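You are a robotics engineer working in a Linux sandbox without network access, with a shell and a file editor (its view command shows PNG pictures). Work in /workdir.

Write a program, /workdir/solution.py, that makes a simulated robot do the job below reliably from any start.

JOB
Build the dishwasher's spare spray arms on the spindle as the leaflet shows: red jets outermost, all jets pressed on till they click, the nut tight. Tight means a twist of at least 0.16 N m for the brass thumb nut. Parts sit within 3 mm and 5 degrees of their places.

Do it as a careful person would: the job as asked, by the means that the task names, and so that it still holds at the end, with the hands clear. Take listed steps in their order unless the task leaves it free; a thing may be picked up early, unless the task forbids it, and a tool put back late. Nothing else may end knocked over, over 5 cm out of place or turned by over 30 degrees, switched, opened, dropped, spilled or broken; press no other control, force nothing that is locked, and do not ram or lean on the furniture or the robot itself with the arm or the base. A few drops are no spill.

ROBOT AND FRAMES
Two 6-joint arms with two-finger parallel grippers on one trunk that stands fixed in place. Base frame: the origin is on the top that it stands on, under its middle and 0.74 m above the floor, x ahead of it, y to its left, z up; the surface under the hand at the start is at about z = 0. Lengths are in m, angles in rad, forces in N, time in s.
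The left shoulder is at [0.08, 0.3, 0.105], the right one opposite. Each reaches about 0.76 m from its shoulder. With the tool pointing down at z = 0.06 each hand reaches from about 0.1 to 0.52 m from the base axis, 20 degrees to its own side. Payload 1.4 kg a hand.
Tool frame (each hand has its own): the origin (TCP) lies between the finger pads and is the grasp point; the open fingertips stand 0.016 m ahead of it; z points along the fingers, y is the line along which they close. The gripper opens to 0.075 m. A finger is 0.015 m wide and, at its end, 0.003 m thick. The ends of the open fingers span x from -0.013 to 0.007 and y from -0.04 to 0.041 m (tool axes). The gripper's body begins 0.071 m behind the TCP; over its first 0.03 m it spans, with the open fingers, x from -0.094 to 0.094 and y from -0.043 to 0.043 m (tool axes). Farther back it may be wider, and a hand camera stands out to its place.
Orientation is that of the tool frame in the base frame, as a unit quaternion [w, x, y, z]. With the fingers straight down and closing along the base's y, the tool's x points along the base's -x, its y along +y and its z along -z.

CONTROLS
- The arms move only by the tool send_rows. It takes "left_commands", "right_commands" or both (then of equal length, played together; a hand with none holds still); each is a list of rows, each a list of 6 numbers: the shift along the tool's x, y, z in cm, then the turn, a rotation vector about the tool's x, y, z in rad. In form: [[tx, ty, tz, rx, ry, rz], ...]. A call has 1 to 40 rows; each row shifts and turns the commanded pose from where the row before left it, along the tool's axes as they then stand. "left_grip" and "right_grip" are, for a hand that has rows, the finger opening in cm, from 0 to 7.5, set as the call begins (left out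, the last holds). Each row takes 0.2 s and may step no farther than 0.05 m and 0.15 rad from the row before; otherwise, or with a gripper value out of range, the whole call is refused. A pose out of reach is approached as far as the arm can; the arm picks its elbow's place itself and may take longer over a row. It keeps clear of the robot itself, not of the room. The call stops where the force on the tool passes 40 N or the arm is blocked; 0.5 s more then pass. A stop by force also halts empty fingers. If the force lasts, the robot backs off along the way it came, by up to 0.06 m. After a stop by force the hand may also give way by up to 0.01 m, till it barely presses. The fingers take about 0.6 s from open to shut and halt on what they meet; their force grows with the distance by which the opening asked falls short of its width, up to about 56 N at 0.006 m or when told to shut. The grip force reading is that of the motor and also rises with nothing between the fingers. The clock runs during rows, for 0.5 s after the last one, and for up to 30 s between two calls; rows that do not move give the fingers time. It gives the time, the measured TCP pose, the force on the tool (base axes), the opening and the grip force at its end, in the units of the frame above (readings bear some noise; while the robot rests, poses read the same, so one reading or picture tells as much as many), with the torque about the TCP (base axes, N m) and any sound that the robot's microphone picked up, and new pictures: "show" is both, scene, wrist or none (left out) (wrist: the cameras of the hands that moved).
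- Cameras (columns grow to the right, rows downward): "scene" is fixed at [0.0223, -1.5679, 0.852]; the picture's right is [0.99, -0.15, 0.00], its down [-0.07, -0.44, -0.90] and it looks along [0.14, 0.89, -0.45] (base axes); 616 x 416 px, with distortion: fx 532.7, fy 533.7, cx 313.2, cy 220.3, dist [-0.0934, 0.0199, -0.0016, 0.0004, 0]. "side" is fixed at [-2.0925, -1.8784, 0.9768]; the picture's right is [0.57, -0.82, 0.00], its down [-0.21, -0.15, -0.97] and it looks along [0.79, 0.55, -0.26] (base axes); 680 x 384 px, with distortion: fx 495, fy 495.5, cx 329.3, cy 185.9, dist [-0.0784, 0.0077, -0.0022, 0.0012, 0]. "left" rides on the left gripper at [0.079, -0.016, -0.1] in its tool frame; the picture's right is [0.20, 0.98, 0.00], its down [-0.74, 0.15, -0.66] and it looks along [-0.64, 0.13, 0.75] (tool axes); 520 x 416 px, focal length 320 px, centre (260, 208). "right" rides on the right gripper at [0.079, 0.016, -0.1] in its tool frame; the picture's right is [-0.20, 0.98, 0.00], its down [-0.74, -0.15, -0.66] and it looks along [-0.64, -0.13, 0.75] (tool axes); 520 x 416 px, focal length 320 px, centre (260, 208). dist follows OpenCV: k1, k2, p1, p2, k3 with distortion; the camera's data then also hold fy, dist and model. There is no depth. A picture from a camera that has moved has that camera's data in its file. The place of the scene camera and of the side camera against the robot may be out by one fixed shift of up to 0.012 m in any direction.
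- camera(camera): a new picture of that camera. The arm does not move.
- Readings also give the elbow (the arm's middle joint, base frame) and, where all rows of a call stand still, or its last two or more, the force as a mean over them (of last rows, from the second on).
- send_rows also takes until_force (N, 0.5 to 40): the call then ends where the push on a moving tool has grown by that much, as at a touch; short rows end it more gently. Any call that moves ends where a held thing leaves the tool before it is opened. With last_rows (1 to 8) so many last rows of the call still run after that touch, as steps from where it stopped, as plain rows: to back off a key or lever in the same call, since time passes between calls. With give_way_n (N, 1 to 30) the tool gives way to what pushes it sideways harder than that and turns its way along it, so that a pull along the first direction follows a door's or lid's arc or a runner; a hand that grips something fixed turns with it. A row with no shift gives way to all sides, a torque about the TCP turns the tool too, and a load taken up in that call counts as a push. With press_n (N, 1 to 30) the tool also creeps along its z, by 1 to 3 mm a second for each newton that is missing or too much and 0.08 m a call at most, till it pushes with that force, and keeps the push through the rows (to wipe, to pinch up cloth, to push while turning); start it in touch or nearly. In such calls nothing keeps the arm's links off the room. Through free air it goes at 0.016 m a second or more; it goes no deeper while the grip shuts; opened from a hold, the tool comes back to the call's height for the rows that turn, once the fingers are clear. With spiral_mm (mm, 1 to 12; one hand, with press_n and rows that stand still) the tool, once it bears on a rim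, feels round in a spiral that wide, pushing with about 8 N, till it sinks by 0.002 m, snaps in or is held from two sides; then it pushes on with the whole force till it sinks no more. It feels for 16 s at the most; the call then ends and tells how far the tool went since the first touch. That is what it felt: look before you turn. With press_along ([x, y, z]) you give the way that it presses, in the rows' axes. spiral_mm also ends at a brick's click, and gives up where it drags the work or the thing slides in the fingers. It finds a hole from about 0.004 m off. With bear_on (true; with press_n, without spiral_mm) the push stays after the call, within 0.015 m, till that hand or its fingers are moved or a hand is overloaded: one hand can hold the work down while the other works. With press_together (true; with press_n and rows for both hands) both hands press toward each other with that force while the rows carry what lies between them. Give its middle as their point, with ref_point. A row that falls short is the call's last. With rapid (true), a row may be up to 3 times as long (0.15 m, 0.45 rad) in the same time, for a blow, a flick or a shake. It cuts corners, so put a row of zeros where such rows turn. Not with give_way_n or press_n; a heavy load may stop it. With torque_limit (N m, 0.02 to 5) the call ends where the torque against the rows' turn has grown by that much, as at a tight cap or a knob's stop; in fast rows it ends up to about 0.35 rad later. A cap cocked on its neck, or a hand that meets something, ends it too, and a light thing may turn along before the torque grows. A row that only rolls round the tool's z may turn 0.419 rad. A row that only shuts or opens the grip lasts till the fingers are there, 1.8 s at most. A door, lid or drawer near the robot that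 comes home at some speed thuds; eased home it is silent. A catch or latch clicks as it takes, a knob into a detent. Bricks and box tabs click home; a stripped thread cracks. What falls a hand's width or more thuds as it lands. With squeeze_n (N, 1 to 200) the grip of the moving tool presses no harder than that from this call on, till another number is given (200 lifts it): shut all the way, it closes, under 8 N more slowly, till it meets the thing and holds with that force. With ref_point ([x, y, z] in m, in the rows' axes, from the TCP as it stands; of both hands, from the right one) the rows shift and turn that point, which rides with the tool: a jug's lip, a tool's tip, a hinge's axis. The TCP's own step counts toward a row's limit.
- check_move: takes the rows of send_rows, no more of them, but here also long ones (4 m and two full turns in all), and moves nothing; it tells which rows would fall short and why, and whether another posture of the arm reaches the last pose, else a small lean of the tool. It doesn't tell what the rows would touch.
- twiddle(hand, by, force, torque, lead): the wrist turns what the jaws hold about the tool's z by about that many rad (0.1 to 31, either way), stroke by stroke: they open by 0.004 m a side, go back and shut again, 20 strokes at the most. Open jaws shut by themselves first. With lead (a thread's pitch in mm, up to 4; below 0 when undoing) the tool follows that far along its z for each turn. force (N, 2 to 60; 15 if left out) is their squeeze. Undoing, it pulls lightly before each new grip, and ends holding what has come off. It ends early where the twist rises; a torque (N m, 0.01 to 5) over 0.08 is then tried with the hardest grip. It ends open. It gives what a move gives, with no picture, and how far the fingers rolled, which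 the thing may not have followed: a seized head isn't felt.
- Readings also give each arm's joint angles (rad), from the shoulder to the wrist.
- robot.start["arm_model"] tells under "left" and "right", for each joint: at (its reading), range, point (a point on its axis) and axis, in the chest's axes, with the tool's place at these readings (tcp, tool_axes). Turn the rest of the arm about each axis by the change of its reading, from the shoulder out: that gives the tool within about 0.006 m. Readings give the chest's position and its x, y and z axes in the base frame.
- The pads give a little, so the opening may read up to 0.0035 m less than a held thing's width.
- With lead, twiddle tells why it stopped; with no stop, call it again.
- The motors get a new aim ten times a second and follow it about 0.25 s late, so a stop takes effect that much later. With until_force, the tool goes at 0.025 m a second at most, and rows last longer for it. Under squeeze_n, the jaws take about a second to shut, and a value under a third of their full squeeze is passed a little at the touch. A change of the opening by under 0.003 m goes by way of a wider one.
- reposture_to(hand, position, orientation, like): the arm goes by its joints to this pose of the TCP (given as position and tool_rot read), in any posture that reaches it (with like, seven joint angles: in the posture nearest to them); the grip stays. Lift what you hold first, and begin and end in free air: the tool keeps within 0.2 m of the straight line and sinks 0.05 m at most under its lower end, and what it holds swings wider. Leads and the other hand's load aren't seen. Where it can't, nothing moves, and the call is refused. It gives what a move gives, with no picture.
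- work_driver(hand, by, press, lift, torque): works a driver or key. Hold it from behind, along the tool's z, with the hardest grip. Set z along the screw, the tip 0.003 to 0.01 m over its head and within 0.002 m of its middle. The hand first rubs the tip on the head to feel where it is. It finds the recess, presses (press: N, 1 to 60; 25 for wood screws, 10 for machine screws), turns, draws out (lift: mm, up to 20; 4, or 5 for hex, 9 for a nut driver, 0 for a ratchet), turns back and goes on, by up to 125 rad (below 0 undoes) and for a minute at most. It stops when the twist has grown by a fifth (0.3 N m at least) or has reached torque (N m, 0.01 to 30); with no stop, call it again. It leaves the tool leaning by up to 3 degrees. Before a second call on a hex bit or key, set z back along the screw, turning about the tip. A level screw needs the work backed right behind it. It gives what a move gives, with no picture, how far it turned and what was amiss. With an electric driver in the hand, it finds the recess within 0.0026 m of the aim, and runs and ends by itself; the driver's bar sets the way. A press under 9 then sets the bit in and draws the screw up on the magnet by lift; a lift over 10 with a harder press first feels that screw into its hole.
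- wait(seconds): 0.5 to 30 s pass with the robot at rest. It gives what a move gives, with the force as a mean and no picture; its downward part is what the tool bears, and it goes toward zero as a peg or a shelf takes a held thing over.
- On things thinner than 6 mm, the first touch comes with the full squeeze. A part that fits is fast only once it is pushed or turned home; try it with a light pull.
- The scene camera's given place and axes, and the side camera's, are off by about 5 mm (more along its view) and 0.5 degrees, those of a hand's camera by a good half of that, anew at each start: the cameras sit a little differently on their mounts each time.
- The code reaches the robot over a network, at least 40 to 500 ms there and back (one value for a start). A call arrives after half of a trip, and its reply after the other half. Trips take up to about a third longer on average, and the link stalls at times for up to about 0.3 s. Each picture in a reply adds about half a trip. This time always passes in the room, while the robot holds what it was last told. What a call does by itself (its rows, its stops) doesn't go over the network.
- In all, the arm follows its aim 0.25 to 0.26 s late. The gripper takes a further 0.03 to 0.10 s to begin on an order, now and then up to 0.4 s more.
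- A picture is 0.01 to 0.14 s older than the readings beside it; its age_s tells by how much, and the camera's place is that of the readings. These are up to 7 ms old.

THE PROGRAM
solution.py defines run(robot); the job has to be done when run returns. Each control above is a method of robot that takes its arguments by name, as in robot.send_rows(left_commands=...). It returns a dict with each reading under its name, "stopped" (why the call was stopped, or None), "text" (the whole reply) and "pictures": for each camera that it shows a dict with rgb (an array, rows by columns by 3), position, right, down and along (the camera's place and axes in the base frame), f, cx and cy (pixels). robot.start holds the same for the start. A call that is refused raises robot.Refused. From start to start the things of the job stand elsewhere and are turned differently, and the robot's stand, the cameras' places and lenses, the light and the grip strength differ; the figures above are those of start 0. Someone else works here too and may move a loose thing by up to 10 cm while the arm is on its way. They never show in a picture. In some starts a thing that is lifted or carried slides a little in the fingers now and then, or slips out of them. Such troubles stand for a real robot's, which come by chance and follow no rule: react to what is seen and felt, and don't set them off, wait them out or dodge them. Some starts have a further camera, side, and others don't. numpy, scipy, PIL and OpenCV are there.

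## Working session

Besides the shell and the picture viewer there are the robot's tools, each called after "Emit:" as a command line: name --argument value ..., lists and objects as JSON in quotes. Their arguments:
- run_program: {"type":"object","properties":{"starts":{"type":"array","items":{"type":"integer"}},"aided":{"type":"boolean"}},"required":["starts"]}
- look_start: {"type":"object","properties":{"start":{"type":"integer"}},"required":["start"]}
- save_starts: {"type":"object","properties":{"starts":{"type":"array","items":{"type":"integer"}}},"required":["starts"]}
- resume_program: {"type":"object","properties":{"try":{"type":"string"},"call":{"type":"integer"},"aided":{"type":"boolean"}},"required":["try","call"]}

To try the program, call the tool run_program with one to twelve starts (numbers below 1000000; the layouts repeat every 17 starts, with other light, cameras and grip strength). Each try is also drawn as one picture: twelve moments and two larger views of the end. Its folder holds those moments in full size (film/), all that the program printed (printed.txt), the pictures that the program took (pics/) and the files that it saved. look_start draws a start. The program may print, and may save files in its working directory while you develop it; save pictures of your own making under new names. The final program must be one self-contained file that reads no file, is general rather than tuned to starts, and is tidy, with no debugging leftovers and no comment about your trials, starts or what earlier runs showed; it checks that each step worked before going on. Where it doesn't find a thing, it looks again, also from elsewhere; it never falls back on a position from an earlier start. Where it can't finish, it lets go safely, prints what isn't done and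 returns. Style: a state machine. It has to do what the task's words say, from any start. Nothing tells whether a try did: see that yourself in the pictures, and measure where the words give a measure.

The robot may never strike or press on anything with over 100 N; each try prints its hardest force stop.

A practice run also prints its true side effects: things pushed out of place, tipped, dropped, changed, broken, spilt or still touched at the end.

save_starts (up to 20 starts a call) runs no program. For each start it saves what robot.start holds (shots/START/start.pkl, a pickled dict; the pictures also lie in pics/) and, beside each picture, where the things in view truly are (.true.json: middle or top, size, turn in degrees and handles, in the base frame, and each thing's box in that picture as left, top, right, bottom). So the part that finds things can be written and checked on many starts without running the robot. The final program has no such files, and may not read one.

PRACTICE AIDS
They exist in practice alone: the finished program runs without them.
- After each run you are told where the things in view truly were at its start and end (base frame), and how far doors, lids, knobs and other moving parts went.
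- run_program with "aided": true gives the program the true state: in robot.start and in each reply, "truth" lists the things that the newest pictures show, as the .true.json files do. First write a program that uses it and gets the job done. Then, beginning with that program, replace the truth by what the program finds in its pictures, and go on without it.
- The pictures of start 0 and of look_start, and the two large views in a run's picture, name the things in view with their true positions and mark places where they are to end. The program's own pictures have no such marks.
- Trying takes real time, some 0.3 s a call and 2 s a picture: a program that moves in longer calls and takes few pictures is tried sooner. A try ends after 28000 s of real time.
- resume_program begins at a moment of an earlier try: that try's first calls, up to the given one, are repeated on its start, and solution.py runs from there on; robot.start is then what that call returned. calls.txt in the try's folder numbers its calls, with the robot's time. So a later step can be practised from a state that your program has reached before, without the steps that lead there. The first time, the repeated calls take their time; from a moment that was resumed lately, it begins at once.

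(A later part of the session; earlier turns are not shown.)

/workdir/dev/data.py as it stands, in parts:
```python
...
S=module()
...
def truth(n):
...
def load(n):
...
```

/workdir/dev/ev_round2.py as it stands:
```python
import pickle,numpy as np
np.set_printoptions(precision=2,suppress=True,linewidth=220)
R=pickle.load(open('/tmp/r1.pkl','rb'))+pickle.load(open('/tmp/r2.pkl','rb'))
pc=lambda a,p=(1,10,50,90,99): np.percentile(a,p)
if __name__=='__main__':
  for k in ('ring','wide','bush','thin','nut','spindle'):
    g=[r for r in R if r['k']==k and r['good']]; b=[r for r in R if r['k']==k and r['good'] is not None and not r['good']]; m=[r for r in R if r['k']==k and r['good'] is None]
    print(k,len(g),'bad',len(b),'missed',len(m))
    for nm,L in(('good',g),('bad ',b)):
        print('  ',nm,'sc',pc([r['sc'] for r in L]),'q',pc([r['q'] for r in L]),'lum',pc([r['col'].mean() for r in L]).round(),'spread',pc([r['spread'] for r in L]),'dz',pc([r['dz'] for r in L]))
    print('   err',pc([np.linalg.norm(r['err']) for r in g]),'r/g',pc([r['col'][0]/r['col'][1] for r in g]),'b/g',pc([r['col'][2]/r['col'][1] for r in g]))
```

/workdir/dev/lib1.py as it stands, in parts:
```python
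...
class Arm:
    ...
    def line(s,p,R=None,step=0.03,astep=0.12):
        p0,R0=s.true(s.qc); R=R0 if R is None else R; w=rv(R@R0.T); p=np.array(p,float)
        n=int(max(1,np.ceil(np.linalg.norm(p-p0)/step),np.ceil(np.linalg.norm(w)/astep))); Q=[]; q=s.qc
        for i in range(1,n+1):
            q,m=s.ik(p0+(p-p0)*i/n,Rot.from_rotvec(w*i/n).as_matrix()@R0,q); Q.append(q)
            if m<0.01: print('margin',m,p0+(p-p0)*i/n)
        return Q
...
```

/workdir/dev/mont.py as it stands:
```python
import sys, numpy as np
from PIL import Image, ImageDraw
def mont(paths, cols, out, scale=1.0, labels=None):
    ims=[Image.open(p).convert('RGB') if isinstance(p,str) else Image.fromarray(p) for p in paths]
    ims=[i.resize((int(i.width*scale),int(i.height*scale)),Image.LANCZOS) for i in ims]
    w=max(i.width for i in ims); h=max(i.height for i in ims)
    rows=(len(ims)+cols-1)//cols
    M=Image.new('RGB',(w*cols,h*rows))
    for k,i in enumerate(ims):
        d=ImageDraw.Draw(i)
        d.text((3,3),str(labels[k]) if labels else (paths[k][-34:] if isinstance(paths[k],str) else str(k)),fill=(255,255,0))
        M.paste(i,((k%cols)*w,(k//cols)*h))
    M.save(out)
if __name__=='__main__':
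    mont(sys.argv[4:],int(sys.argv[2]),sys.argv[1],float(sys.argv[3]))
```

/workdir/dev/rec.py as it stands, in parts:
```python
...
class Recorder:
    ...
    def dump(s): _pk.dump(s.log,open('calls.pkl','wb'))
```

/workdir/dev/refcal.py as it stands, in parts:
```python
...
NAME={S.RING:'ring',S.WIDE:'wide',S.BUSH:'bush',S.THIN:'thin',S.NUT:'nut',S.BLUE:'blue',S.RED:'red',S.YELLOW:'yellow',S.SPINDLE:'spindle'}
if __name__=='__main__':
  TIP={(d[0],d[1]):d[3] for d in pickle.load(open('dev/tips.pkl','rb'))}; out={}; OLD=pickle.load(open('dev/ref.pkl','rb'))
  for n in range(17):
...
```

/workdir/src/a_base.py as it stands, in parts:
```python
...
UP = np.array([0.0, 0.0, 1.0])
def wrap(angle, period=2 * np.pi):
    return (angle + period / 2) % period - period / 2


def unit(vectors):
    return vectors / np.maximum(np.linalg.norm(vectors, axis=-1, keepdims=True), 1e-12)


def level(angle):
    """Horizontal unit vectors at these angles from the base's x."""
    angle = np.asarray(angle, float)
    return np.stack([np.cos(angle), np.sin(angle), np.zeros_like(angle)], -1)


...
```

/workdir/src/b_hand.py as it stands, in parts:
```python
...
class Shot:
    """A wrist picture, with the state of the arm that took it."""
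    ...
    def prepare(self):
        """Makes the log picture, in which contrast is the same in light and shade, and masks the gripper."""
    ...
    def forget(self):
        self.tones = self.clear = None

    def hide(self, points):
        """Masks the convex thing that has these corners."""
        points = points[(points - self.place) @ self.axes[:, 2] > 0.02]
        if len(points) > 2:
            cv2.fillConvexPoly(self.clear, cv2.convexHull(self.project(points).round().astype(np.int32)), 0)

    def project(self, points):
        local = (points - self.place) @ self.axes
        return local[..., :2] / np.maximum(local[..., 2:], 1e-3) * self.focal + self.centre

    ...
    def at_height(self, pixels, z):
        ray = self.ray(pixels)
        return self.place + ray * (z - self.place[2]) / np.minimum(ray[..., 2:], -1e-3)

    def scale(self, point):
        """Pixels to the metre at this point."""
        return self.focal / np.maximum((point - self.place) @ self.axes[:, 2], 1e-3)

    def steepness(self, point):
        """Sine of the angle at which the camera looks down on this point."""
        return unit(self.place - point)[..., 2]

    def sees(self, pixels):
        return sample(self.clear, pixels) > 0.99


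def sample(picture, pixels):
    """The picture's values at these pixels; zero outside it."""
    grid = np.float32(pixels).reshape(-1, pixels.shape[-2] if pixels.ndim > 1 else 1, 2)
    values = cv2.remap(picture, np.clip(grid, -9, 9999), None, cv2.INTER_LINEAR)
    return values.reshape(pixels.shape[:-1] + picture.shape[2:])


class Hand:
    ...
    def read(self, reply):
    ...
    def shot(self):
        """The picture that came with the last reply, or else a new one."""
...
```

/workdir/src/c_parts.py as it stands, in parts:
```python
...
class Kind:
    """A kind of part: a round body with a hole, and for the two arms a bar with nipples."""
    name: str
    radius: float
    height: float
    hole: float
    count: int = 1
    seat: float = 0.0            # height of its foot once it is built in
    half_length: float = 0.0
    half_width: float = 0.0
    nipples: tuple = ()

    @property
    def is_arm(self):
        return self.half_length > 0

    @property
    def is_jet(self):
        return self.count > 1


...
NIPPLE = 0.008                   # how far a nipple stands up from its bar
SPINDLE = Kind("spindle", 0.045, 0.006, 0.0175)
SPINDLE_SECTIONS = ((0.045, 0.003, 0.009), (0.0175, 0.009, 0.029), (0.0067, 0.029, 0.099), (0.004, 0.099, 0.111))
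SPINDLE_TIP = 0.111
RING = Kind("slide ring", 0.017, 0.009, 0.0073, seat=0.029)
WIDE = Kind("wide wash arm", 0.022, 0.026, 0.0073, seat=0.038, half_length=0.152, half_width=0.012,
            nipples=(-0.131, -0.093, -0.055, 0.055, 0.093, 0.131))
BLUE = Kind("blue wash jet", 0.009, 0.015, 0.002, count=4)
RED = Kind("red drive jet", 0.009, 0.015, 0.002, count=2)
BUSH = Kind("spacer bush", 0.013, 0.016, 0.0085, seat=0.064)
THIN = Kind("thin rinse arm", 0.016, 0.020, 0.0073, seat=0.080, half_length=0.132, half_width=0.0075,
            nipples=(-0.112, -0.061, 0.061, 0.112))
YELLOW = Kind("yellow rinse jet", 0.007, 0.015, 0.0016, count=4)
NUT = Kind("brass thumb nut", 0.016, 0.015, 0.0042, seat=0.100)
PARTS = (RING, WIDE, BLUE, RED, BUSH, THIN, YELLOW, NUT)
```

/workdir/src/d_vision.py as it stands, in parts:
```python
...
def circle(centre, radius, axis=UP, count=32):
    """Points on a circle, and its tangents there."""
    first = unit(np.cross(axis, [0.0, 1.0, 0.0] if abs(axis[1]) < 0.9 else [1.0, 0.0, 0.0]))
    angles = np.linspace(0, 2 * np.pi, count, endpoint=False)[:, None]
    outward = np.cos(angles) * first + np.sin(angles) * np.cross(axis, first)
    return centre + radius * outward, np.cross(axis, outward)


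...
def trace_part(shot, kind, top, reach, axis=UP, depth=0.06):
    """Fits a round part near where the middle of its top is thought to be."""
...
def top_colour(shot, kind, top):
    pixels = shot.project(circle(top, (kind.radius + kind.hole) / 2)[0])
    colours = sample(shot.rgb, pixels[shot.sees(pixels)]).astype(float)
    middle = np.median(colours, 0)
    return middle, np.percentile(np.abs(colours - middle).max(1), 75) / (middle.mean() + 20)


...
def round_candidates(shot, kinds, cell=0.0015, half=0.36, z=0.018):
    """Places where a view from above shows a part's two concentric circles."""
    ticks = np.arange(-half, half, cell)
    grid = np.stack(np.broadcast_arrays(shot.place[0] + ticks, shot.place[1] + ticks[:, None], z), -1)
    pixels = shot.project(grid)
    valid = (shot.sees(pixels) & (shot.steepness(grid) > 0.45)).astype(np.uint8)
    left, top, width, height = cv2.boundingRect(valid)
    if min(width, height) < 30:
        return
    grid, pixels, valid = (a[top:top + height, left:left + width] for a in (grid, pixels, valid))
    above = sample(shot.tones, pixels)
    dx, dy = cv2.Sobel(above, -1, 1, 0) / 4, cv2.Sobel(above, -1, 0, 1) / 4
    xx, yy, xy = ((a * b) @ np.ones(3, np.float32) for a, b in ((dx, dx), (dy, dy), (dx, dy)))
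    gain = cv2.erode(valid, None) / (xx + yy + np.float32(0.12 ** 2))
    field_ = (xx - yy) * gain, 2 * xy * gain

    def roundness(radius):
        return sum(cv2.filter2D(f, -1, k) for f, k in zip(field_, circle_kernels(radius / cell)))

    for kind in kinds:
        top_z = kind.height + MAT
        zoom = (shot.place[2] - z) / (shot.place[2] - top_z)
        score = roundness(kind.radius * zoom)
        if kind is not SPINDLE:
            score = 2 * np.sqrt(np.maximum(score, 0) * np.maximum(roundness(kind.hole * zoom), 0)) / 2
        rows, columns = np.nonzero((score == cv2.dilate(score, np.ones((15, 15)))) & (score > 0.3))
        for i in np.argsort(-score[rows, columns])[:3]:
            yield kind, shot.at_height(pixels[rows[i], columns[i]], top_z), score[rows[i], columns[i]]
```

View /tmp/m.png

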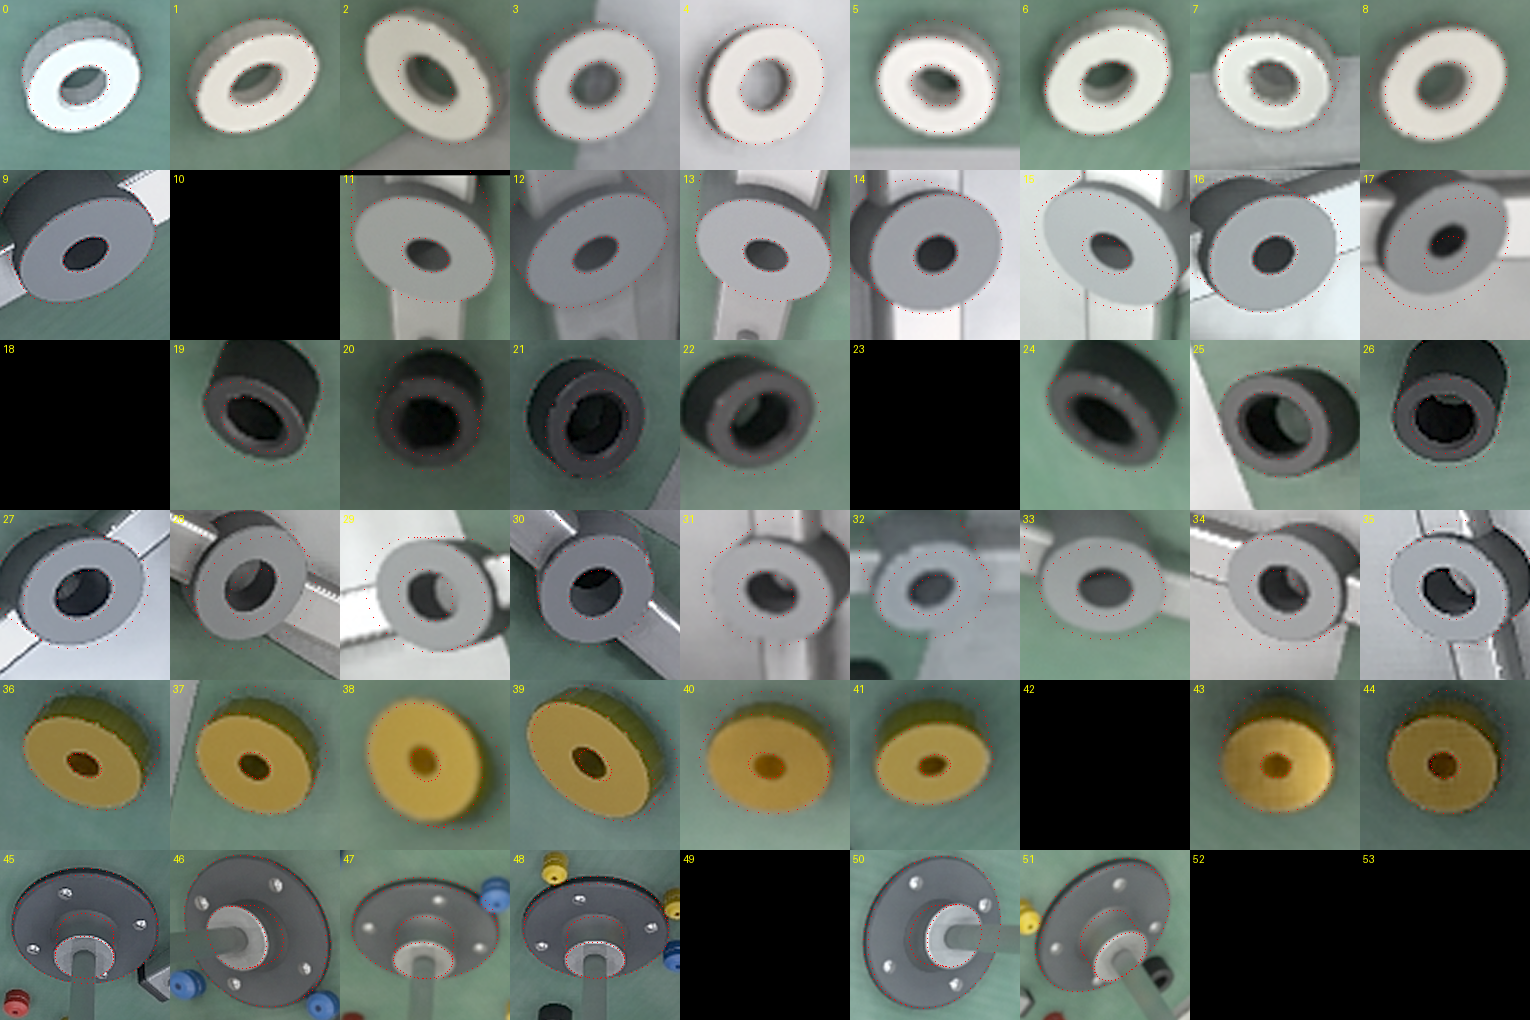

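```bash
cd /workdir; cat > /tmp/b.py <<'E'
import sys; sys.path.insert(0,'dev')
from refcal import *
from dataclasses import replace
REF=pickle.load(open('dev/ref.pkl','rb')); K=[S.RING,S.WIDE,S.BUSH,S.THIN,S.NUT,S.SPINDLE]; C={k:[] for k in K}
for n in (0,5,7,9,12,14,16):
    H,shots=load(n); T={t[0]:t for t in truth(n)}
    for side,h in H.items(): h.error=REF[n,side]
    for s in shots:
        s.prepare()
        for k in K:
            tt=T[NAME[k]][1]
            if s.sees(s.project(S.circle(tt,k.radius*1.3)[0])).all() and .6<s.steepness(tt) and s.scale(tt)>1300 and len(C[k])<25: C[k].append((S.Shot(**s.__dict__),tt))
        s.forget()
for k in K[:-1]:
    print(NAME[k],len(C[k]))
    for f,vals in (('radius',np.arange(-8,5,2)*1e-4),('hole',np.arange(-8,5,2)*1e-4),('height',np.arange(-4,3)*1e-3)):
        q=[np.mean([S.trace_part(s,replace(k,**{f:getattr(k,f)+v}),tt,.002,depth=1e-4)[1] for s,tt in C[k]]) for v in vals]
        print('  ',f,((getattr(k,f)+vals)*1000).round(1),np.round(q,3)*100)
    A=[];b=[]
    for s,tt in C[k]:
        t2,q=S.trace_part(s,k,tt,.002,depth=1e-4); J=np.array([(s.project(tt+d)-s.project(tt))*10 for d in np.eye(3)*1e-4]).T; A.append(J); b.append(s.project(t2)-s.project(tt))
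    print('   offset mm',np.linalg.lstsq(np.vstack(A),np.concatenate(b),rcond=None)[0])
E
python3 /tmp/b.py; python3 - <<'E'
import sys; sys.path.insert(0,'/workdir/dev')
import os; os.chdir('/workdir')
from data import *
for n in (0,5,7,9,12,14,16): print([(t[0],t[1][2]) for t in truth(n) if t[0] in('thin','wide','nut','bush','ring')])
E
```

```text
ring 2
   radius [16.2 16.4 16.6 16.8 17.  17.2 17.4] [48.9 52.4 57.9 64.6 70.2 72.  69.8]
   hole [6.5 6.7 6.9 7.1 7.3 7.5 7.7] [71.6 73.3 74.  72.8 70.2 67.2 63.7]
   height [ 5.  6.  7.  8.  9. 10. 11.] [72.2 71.7 71.4 70.8 70.2 69.7 68.9]
   offset mm [-0.14  0.18  0.71]
wide 5
   radius [21.2 21.4 21.6 21.8 22.  22.2 22.4] [54.1 61.1 67.1 69.4 69.8 67.3 62.6]
   hole [6.5 6.7 6.9 7.1 7.3 7.5 7.7] [69.8 71.7 72.6 71.8 69.8 67.  64. ]
   height [22. 23. 24. 25. 26. 27. 28.] [68.1 69.3 70.8 70.8 69.8 67.8 67.2]
   offset mm [ 0.12  0.24 -0.52]
bush 2
   radius [12.2 12.4 12.6 12.8 13.  13.2 13.4] [68.6 73.  75.6 76.1 73.7 67.7 60.7]
   hole [7.7 7.9 8.1 8.3 8.5 8.7 8.9] [77.  76.2 76.5 74.7 73.7 71.3 69. ]
   height [12. 13. 14. 15. 16. 17. 18.] [78.3 77.2 78.8 77.6 73.7 69.8 69.2]
   offset mm [ 0.68  0.19 -1.38]
thin 3
   radius [15.2 15.4 15.6 15.8 16.  16.2 16.4] [66.2 72.3 76.  77.9 77.  72.6 65.1]
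   hole [6.5 6.7 6.9 7.1 7.3 7.5 7.7] [77.5 80.2 81.2 79.9 77.  73.  69.1]
   height [16. 17. 18. 19. 20. 21. 22.] [78.3 79.1 78.5 78.2 77.  76.4 75. ]
   offset mm [-0.26 -0.35 -0.95]
nut 3
   radius [15.2 15.4 15.6 15.8 16.  16.2 16.4] [76.4 80.2 81.  79.  74.5 67.8 60.9]
   hole [3.4 3.6 3.8 4.  4.2 4.4 4.6] [71.2 74.7 76.5 76.5 74.5 70.9 66.6]
   height [11. 12. 13. 14. 15. 16. 17.] [76.2 70.4 70.8 73.4 74.5 73.2 72.1]
   offset mm [-0.18 -0.75  0.17]
[('ring', np.float64(0.012)), ('wide', np.float64(0.029)), ('bush', np.float64(0.016)), ('thin', np.float64(0.023)), ('nut', np.float64(0.018))]
[('bush', np.float64(0.019)), ('ring', np.float64(0.012)), ('wide', np.float64(0.029)), ('thin', np.float64(0.023)), ('nut', np.float64(0.018))]
[('ring', np.float64(0.009)), ('wide', np.float64(0.029)), ('bush', np.float64(0.019)), ('thin', np.float64(0.02)), ('nut', np.float64(0.018))]
[('ring', np.float64(0.012)), ('wide', np.float64(0.026)), ('bush', np.float64(0.019)), ('thin', np.float64(0.023)), ('nut', np.float64(0.018))]
[('ring', np.float64(0.012)), ('wide', np.float64(0.026)), ('bush', np.float64(0.019)), ('thin', np.float64(0.023)), ('nut', np.float64(0.018))]
[('ring', np.float64(0.012)), ('wide', np.float64(0.029)), ('bush', np.float64(0.016)), ('thin', np.float64(0.023)), ('nut', np.float64(0.018))]
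[('ring', np.float64(0.012)), ('wide', np.float64(0.026)), ('bush', np.float64(0.019)), ('thin', np.float64(0.02)), ('nut', np.float64(0.018))]
```

```bash
cd /workdir; sed -i 's/RING = Kind("slide ring", 0.017, 0.009, 0.0073/RING = Kind("slide ring", 0.0171, 0.009, 0.007/; s/0.022, 0.026, 0.0073/0.0219, 0.026, 0.007/; s/0.013, 0.016, 0.0085/0.0127, 0.016, 0.008/; s/0.016, 0.020, 0.0073/0.0158, 0.020, 0.007/; s/0.016, 0.015, 0.0042/0.0157, 0.015, 0.004/' src/c_parts.py; cat > /tmp/b.py <<'E'
import sys; sys.path.insert(0,'dev')
from refcal import *
REF=pickle.load(open('dev/ref.pkl','rb')); K=[S.WIDE,S.THIN]; C={k:[] for k in K}
for n in (0,5,7,9,12,14,16):
    H,shots=load(n); T={t[0]:t for t in truth(n)}
    for side,h in H.items(): h.error=REF[n,side]
    for k in K:
        best=None; _,tt,yaw,_=T[NAME[k]]
        for s in shots:
            s.prepare()
            for sg in (1,-1):
                P=tt+sg*np.array(k.nipples)[len(k.nipples)//2:,None]*S.level(yaw); c=P.mean(0)
                if s.sees(s.project(P)).all() and .5<s.steepness(c)<.9 and (best is None or s.scale(c)>best[0]): best=(s.scale(c),s,P,c,sg)
            s.forget()
        if best:
            _,s,P,c,sg=best; r=.07*best[0]; u=s.project(c); z=190/r
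            M=np.array([[z,0,190-z*u[0]],[0,z,190-z*u[1]]]); im=cv2.warpAffine(s.rgb,M,(380,380),flags=cv2.INTER_CUBIC)
            E=[tt-.008*S.UP+sg*d*S.level(yaw)+w*k.half_width*S.level(yaw+np.pi/2) for d in np.linspace(.03,k.half_length,20) for w in(-1,1)]
            for p in s.project(np.vstack([P,E])): cv2.circle(im,tuple(((p-u)*z+190).round().astype(int).tolist()),1,(255,0,0),-1)
            C[k].append(im)
mont(C[S.WIDE][:4]+C[S.THIN],4,'/tmp/m.png')
E
python3 /tmp/b.py
```

```text
(no output)
```

View /tmp/m.png

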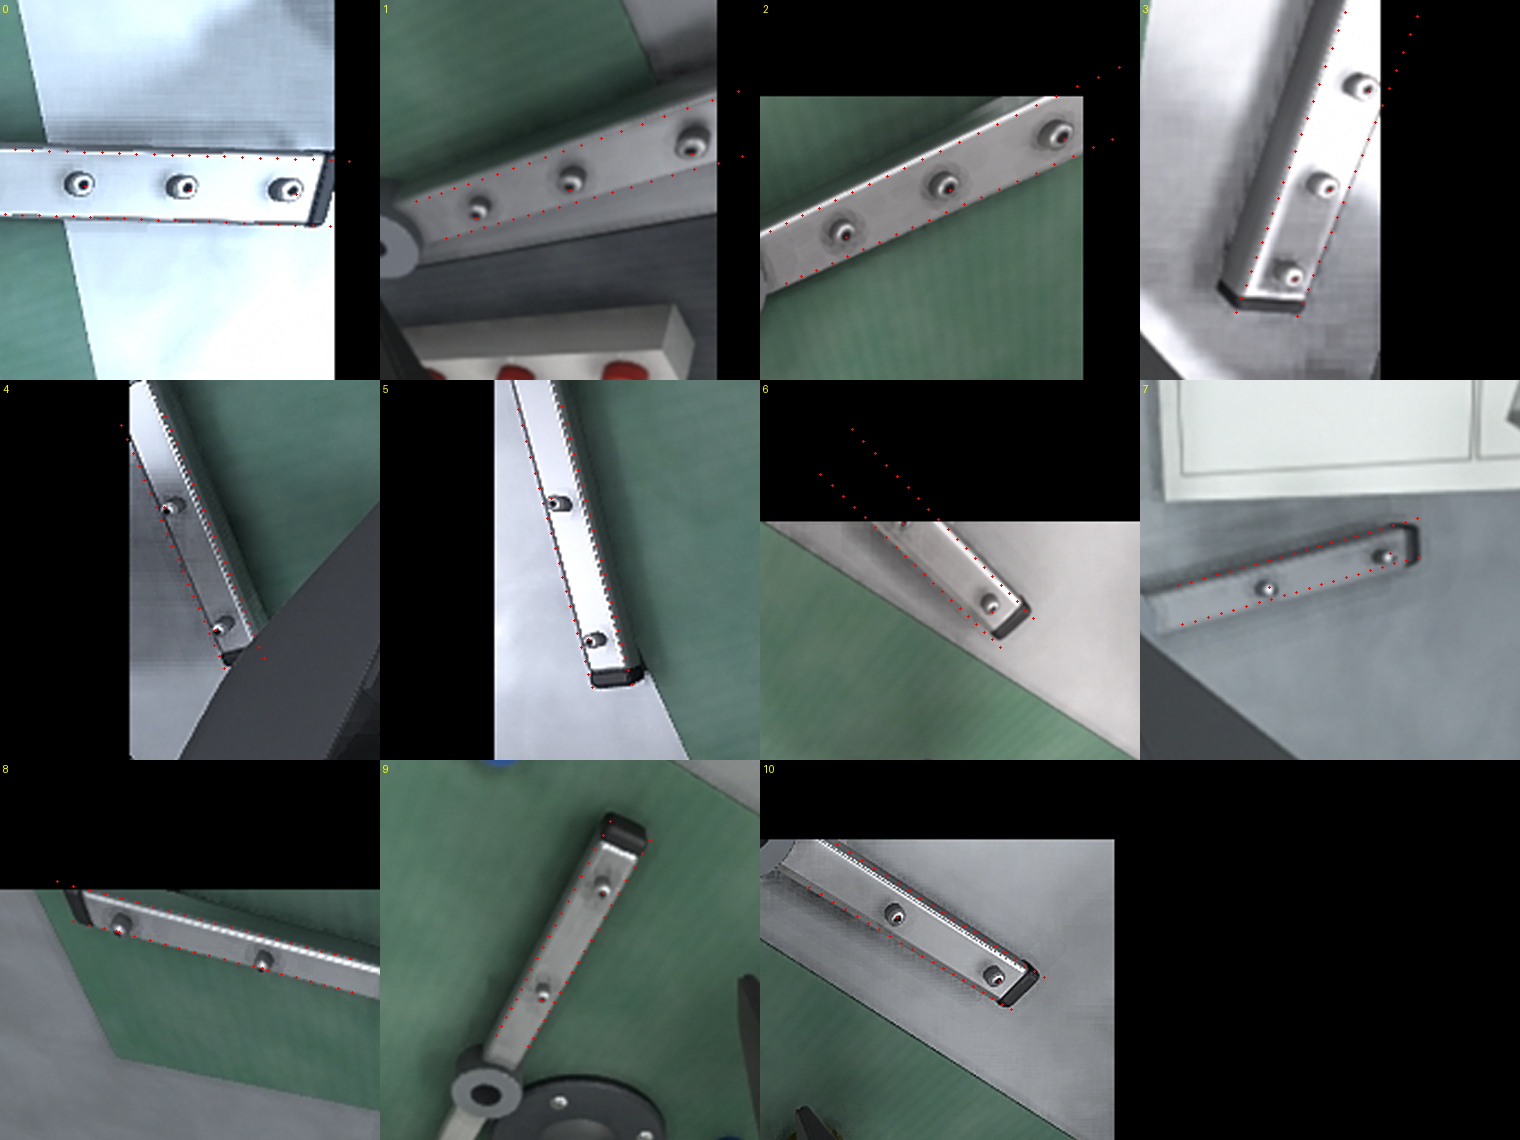

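```bash
cd /workdir; sed -i 's/half_length=0.152/half_length=0.149/; s/half_length=0.132/half_length=0.13/' src/c_parts.py; cat > /tmp/b.py <<'E'
import sys; sys.path.insert(0,'dev')
from refcal import *
REF=pickle.load(open('dev/ref.pkl','rb')); ims=[]
xs=np.arange(.42,-.48,-.002); ys=np.arange(.75,-.75,-.002)
for n in (1,12,15,3):
    H,shots=load(n); sp=truth(n)[-1][1]
    for side,h in H.items(): h.error=REF[n,side]
    G=np.stack(np.broadcast_arrays(xs[:,None]+sp[0],ys+sp[1],.003),-1); acc=np.zeros(G.shape); w=np.zeros(G.shape[:2]); m=w.copy()
    for s in shots:
        s.prepare(); u=s.project(G); ww=s.sees(u)*np.clip(s.steepness(G),0,1)**12*((G-s.place)@s.axes[:,2]>.02); c=S.sample(s.rgb,u); acc+=c*ww[...,None]; w+=ww; s.forget()
    im=(acc/np.maximum(w,1e-12)[...,None]).astype(np.uint8)
    for x in np.arange(-.4,.41,.1): cv2.line(im,(370,int((.42-x)/.002)),(380,int((.42-x)/.002)),(255,0,0))
    for y in np.arange(-.7,.71,.1): cv2.line(im,(int((.75-y)/.002),205),(int((.75-y)/.002),215),(255,0,0))
    ims.append(im)
mont(ims,2,'/tmp/m.png')
E
python3 /tmp/b.py
```

```text
(no output)
```

View /tmp/m.png

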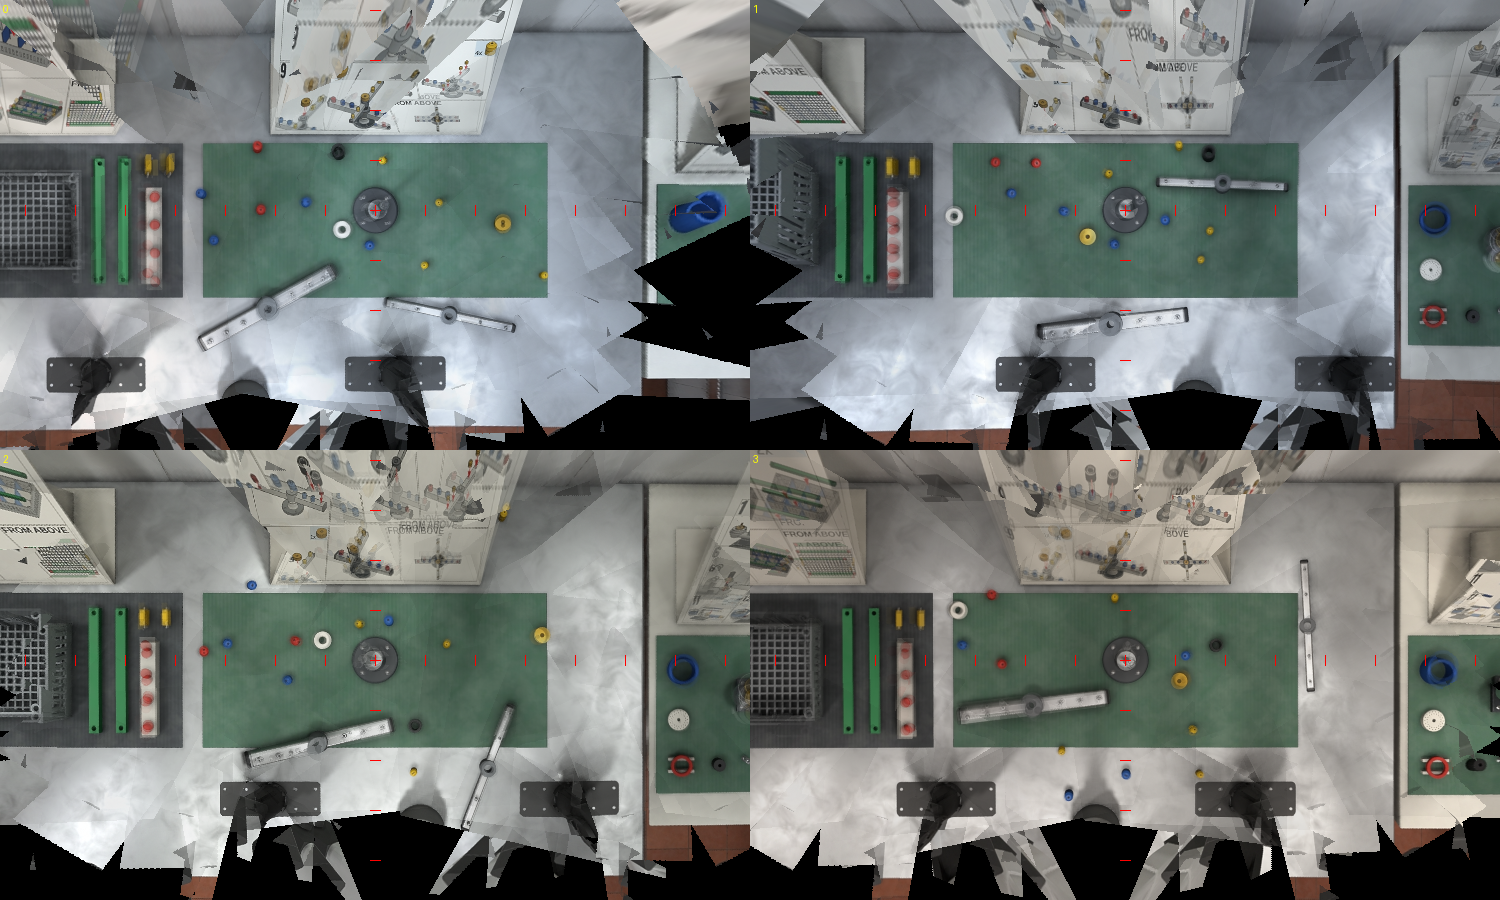

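```bash
cd /workdir; python3 - <<'E'
s=open('src/d_vision.py').read()
s=s.replace("score = 2 * np.sqrt(np.maximum(score, 0) * np.maximum(roundness(kind.hole * zoom), 0)) / 2","score = np.sqrt(np.maximum(score, 0) * np.maximum(roundness(kind.hole * zoom), 0))")
s+='''

def colour_fits(shot, kind, top, evenness):
    """Whether the top of what lies here has this part's colour."""
    if shot.sees(shot.project(circle(top, (kind.radius + kind.hole) / 2)[0])).mean() < 0.4:
        return False
    colour, spread = top_colour(shot, kind, top)
    red, green, blue = colour + 4
    if kind is NUT:
        return spread < 1.6 * evenness and 0.95 < red / green < 1.6 and blue < 0.92 * green
    darkest, brightest = kind.shades
    grey = colour.min() + 12 > 0.75 * colour.max()
    return grey and darkest < colour.mean() < brightest and spread < evenness * (2.5 if kind is SPINDLE else 1)


def bar_yaw(shot, kind, top, yaws):
    """Which of these turns about its hub puts an arm's long edges on the picture's, and how well."""
    distances = np.arange(kind.radius + 0.008, kind.half_length, 0.005)
    along, across = level(yaws)[:, None], level(yaws + np.pi / 2)[:, None]
    middle = top - NIPPLE * UP + along * np.r_[-distances, distances][:, None]
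    near = np.sign(((shot.place - middle) * across).sum(-1, keepdims=True)) * kind.half_width * across
    strengths, visible = [], True
    for edge in (middle + near, middle - near, middle + near - (kind.height - NIPPLE) * UP):
        pixels = shot.project(edge)
        normals = unit(shot.project(edge + 1e-4 * along) - pixels)[..., ::-1] * [1, -1]
        spacing = np.maximum(1.0, 0.0007 * shot.scale(edge))[..., None]
        tones = np.stack([sample(shot.tones, pixels + i * spacing * normals) for i in range(-2, 3)])
        slope = np.linalg.norm(tones[2:] - tones[:-2], axis=-1)
        slope = 0.7 * slope.max(0) + 0.3 * slope[1]
        strengths.append(slope ** 2 / (slope ** 2 + 0.15 ** 2))
        visible = visible & shot.sees(pixels + 3 * normals) & shot.sees(pixels - 3 * normals)
    first, second, third = (np.sum(a * visible, 1) / (visible.sum(1) + 5) for a in strengths)
    score = np.sqrt(second * (np.maximum(first, third) + first + third) / 3)
    best = score.argmax()
    offsets = wrap(yaws - yaws[best], np.pi)
    weight = np.maximum(score - 0.85 * score[best], 1e-9) * (np.abs(offsets) < 0.07)
    return yaws[best] + weight @ offsets / weight.sum(), float(score[best])


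def find_fingertips(shots):
    """Pixels of the two open fingertips, in what stays the same over one hand's pictures."""
    place, axes = shots[0].hand.mount
    local = (FINGERTIPS - place) @ axes
    tips = []
    for column, row in (local[:, :2] / local[:, 2:] * shots[0].focal + shots[0].centre - [32, 28]).astype(int):
        steady = np.percentile([s.rgb[row:row + 64, column:column + 64].mean(2) for s in shots], 70, axis=0)
        steady = cv2.resize(np.float32(steady), None, fx=4, fy=4, interpolation=cv2.INTER_CUBIC)
        dark = np.uint8(steady < (np.percentile(steady, 4) + np.percentile(steady[:128], 30)) / 2)
        count, labels, stats, _ = cv2.connectedComponentsWithStats(cv2.morphologyEx(dark, cv2.MORPH_OPEN, np.ones((5, 5))))
        if count < 2:
            return None
        finger = 1 + stats[1:, cv2.CC_STAT_AREA].argmax()
        top = stats[finger, cv2.CC_STAT_TOP]
        rows, columns = np.nonzero(labels[top:top + 12] == finger)
        tips.append([column + (columns.mean() + 0.5) / 4 - 0.5, row + (top + rows.mean() + 0.5) / 4 - 0.5])
    return np.array(tips)
'''
open('src/d_vision.py','w').write(s)
s=open('src/c_parts.py').read()
s=s.replace("""    nipples: tuple = ()
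""","""    nipples: tuple = ()
    shades: tuple = (0, 256)     # how bright a grey part's top may look
""")
s=s.replace('0.006, 0.0175)','0.006, 0.0175, shades=(25, 125))').replace('seat=0.029)','seat=0.029, shades=(120, 256))').replace('0.093, 0.131))','0.093, 0.131), shades=(60, 200))').replace('seat=0.064)','seat=0.064, shades=(10, 105))').replace('0.061, 0.112))','0.061, 0.112), shades=(60, 200))')
open('src/c_parts.py','w').write(s)
E
cat > dev/ev_round.py <<'E'
import sys,time; sys.path.insert(0,'dev')
from refcal import *
REF=pickle.load(open('dev/ref.pkl','rb')); K=[S.RING,S.WIDE,S.BUSH,S.THIN,S.NUT,S.SPINDLE]; R=[]; t0=time.time(); ns=0
for n in map(int,sys.argv[2:]):
    H,shots=load(n); T={t[0]:t for t in truth(n)}; sp=T['spindle'][1]
    for side,h in H.items(): h.error=REF[n,side]
    for i,s in enumerate(shots):
        s.prepare(); found=set(); ns+=1
        s.hide(np.array([[sp[0]+.145+z*.554,sp[1]+y,z] for y in np.linspace(-.215,.215,9) for z in np.linspace(0,.27,9)]))
        for k,top,sc in S.round_candidates(s,K):
            if not -.53<top[1]-sp[1]<.385 or top[0]-sp[0]>.35: continue
            if not S.colour_fits(s,k,top,.3): continue
            t2,q=S.trace_part(s,k,top,0.003); tt=T[NAME[k]][1]; good=np.linalg.norm(s.project(t2)-s.project(tt))<6
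            if q==0 or not S.colour_fits(s,k,t2,.14): continue
            if good: found.add(k)
            col,spread=S.top_colour(s,k,t2); other=[m for m in T if np.linalg.norm(s.project(t2)-s.project(T[m][1]))<8]
            yaw,bs=S.bar_yaw(s,k if k.is_arm else S.THIN,s.at_height(s.project(t2),top[2]),np.radians(np.arange(0,180,1.))) if k in(S.RING,S.WIDE,S.THIN,S.BUSH) else (0,0)
            R.append(dict(n=n,i=i,k=NAME[k],good=good,sc=sc,q=q,col=col,spread=spread,bs=bs,dyaw=np.degrees(S.wrap(yaw-T[NAME[k]][2],np.pi)),err=s.project(t2)-s.project(tt),dz=np.linalg.norm(t2-s.place)/np.linalg.norm(top-s.place)-1,other=other,u=s.project(t2),steep=s.steepness(t2),scale=s.scale(t2),pos=t2-T['spindle'][1]))
        for k in K:
            tt=T[NAME[k]][1]
            if k not in found and s.sees(s.project(S.circle(tt,k.radius)[0])).all() and s.steepness(tt)>.55 and s.scale(tt)>800: R.append(dict(n=n,i=i,k=NAME[k],good=None,u=s.project(tt)))
        s.forget()
pickle.dump(R,open(sys.argv[1],'wb')); print((time.time()-t0)/ns)
E
sed -i "s/'dz',pc(\[r\['dz'\] for r in L\]))/'dz',pc([r['dz'] for r in L]),'bar',pc([r['bs'] for r in L]))/; s/for nm,L in(('good',g),('bad ',b)):/for nm,L in(('good',g),('bad ',b or g[:1])):/; s/print('   err',/print('   dyaw',pc([r['dyaw'] for r in g]),'err',/" dev/ev_round2.py
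python3 dev/ev_round.py /tmp/r1.pkl 0 2 4 6 8 10 12 14 16 & python3 dev/ev_round.py /tmp/r2.pkl 1 3 5 7 9 11 13 15; wait; python3 dev/ev_round2.py
```

```text
0.37058366756690175
0.4007684654659695
ring 163 bad 138 missed 1
   good sc [0.44 0.66 0.92 0.95 0.96] q [0.68 0.75 0.84 0.9  0.97] lum [147. 170. 208. 248. 254.] spread [0.   0.   0.01 0.03 0.08] dz [-0.03 -0.01  0.01  0.02  0.05] bar [0.08 0.14 0.21 0.31 0.39]
   bad  sc [0.31 0.39 0.48 0.75 0.82] q [0.31 0.38 0.56 0.81 0.88] lum [121. 123. 142. 235. 252.] spread [0.01 0.01 0.06 0.11 0.14] dz [-0.11 -0.08  0.03  0.06  0.09] bar [0.08 0.2  0.38 0.83 0.87]
   dyaw [-88.43 -70.32 -20.64  76.07  87.4 ] err [0.12 0.33 0.79 1.91 3.61] r/g [0.93 0.97 1.01 1.04 1.06] b/g [0.9  0.92 0.94 1.   1.05]
wide 116 bad 156 missed 0
   good sc [0.34 0.56 0.79 0.86 0.89] q [0.58 0.67 0.78 0.87 0.93] lum [ 90.  99. 119. 154. 168.] spread [0.01 0.01 0.02 0.05 0.08] dz [-0.02 -0.    0.01  0.02  0.03] bar [0.28 0.57 0.76 0.86 0.88]
   bad  sc [0.3  0.31 0.38 0.55 0.65] q [0.21 0.25 0.43 0.54 0.58] lum [ 64.  78. 121. 189. 199.] spread [0.01 0.02 0.09 0.13 0.14] dz [-0.1  -0.03  0.06  0.09  0.11] bar [0.06 0.13 0.22 0.32 0.43]
   dyaw [-8.23 -0.6  -0.02  0.46  0.96] err [0.08 0.28 0.83 2.29 4.2 ] r/g [0.88 0.93 0.97 1.01 1.02] b/g [0.96 0.97 1.01 1.08 1.14]
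bush 126 bad 62 missed 3
   good sc [0.39 0.63 0.78 0.83 0.85] q [0.69 0.72 0.8  0.86 0.92] lum [32. 40. 53. 71. 85.] spread [0.01 0.02 0.03 0.07 0.11] dz [-0.07 -0.01  0.03  0.06  0.1 ] bar [0.07 0.1  0.21 0.32 0.42]
   bad  sc [0.31 0.45 0.53 0.7  0.74] q [0.29 0.32 0.42 0.52 0.55] lum [ 44.  52.  78.  98. 103.] spread [0.02 0.04 0.09 0.13 0.14] dz [-0.11 -0.07  0.09  0.13  0.15] bar [0.05 0.09 0.16 0.35 0.75]
   dyaw [-89.05 -76.11  20.1   67.09  81.73] err [0.13 0.29 0.84 2.26 3.89] r/g [0.92 0.95 0.98 1.02 1.04] b/g [0.95 0.97 1.   1.07 1.1 ]
thin 96 bad 184 missed 0
   good sc [0.38 0.54 0.78 0.82 0.86] q [0.62 0.69 0.8  0.88 0.92] lum [ 80.  98. 122. 147. 167.] spread [0.01 0.01 0.02 0.05 0.08] dz [-0.02  0.    0.01  0.05  0.06] bar [0.48 0.7  0.78 0.84 0.87]
   bad  sc [0.31 0.35 0.48 0.93 0.95] q [0.28 0.33 0.48 0.75 0.82] lum [ 65.  76. 134. 191. 199.] spread [0.01 0.02 0.07 0.13 0.14] dz [-0.11 -0.08 -0.02  0.08  0.09] bar [0.05 0.11 0.24 0.39 0.52]
   dyaw [-4.23 -0.77 -0.04  0.53  1.44] err [0.35 0.7  1.63 3.1  4.52] r/g [0.92 0.93 0.96 1.   1.01] b/g [0.98 0.99 1.01 1.1  1.11]
nut 138 bad 17 missed 3
   good sc [0.5  0.77 0.91 0.93 0.95] q [0.71 0.78 0.83 0.92 0.97] lum [ 57.  76.  98. 194. 237.] spread [0.01 0.01 0.04 0.13 0.18] dz [-0.02 -0.    0.01  0.05  0.07] bar [0. 0. 0. 0. 0.]
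   bad  sc [0.47 0.59 0.73 0.79 0.85] q [0.53 0.55 0.62 0.68 0.69] lum [153. 159. 178. 227. 231.] spread [0.01 0.01 0.02 0.04 0.05] dz [-0.09 -0.09 -0.07 -0.04 -0.01] bar [0. 0. 0. 0. 0.]
   dyaw [-88. -76. -11.  57.  77.] err [0.08 0.39 0.94 1.92 2.73] r/g [1.   1.05 1.27 1.32 1.35] b/g [0.3  0.33 0.36 0.49 0.79]
spindle 188 bad 11 missed 0
   good sc [0.31 0.37 0.61 0.74 0.81] q [0.56 0.63 0.72 0.81 0.93] lum [46. 54. 67. 84. 96.] spread [0.05 0.07 0.11 0.23 0.31] dz [-0.03 -0.03 -0.02 -0.    0.02] bar [0. 0. 0. 0. 0.]
   bad  sc [0.3  0.3  0.34 0.36 0.37] q [0.15 0.17 0.22 0.27 0.47] lum [ 64.  65.  96. 104. 118.] spread [0.02 0.03 0.12 0.19 0.2 ] dz [-0.05 -0.03  0.01  0.04  0.04] bar [0. 0. 0. 0. 0.]
   dyaw [0. 0. 0. 0. 0.] err [0.13 0.34 0.78 1.81 3.02] r/g [0.89 0.9  0.95 0.99 1.01] b/g [0.96 0.98 1.02 1.1  1.14]
```

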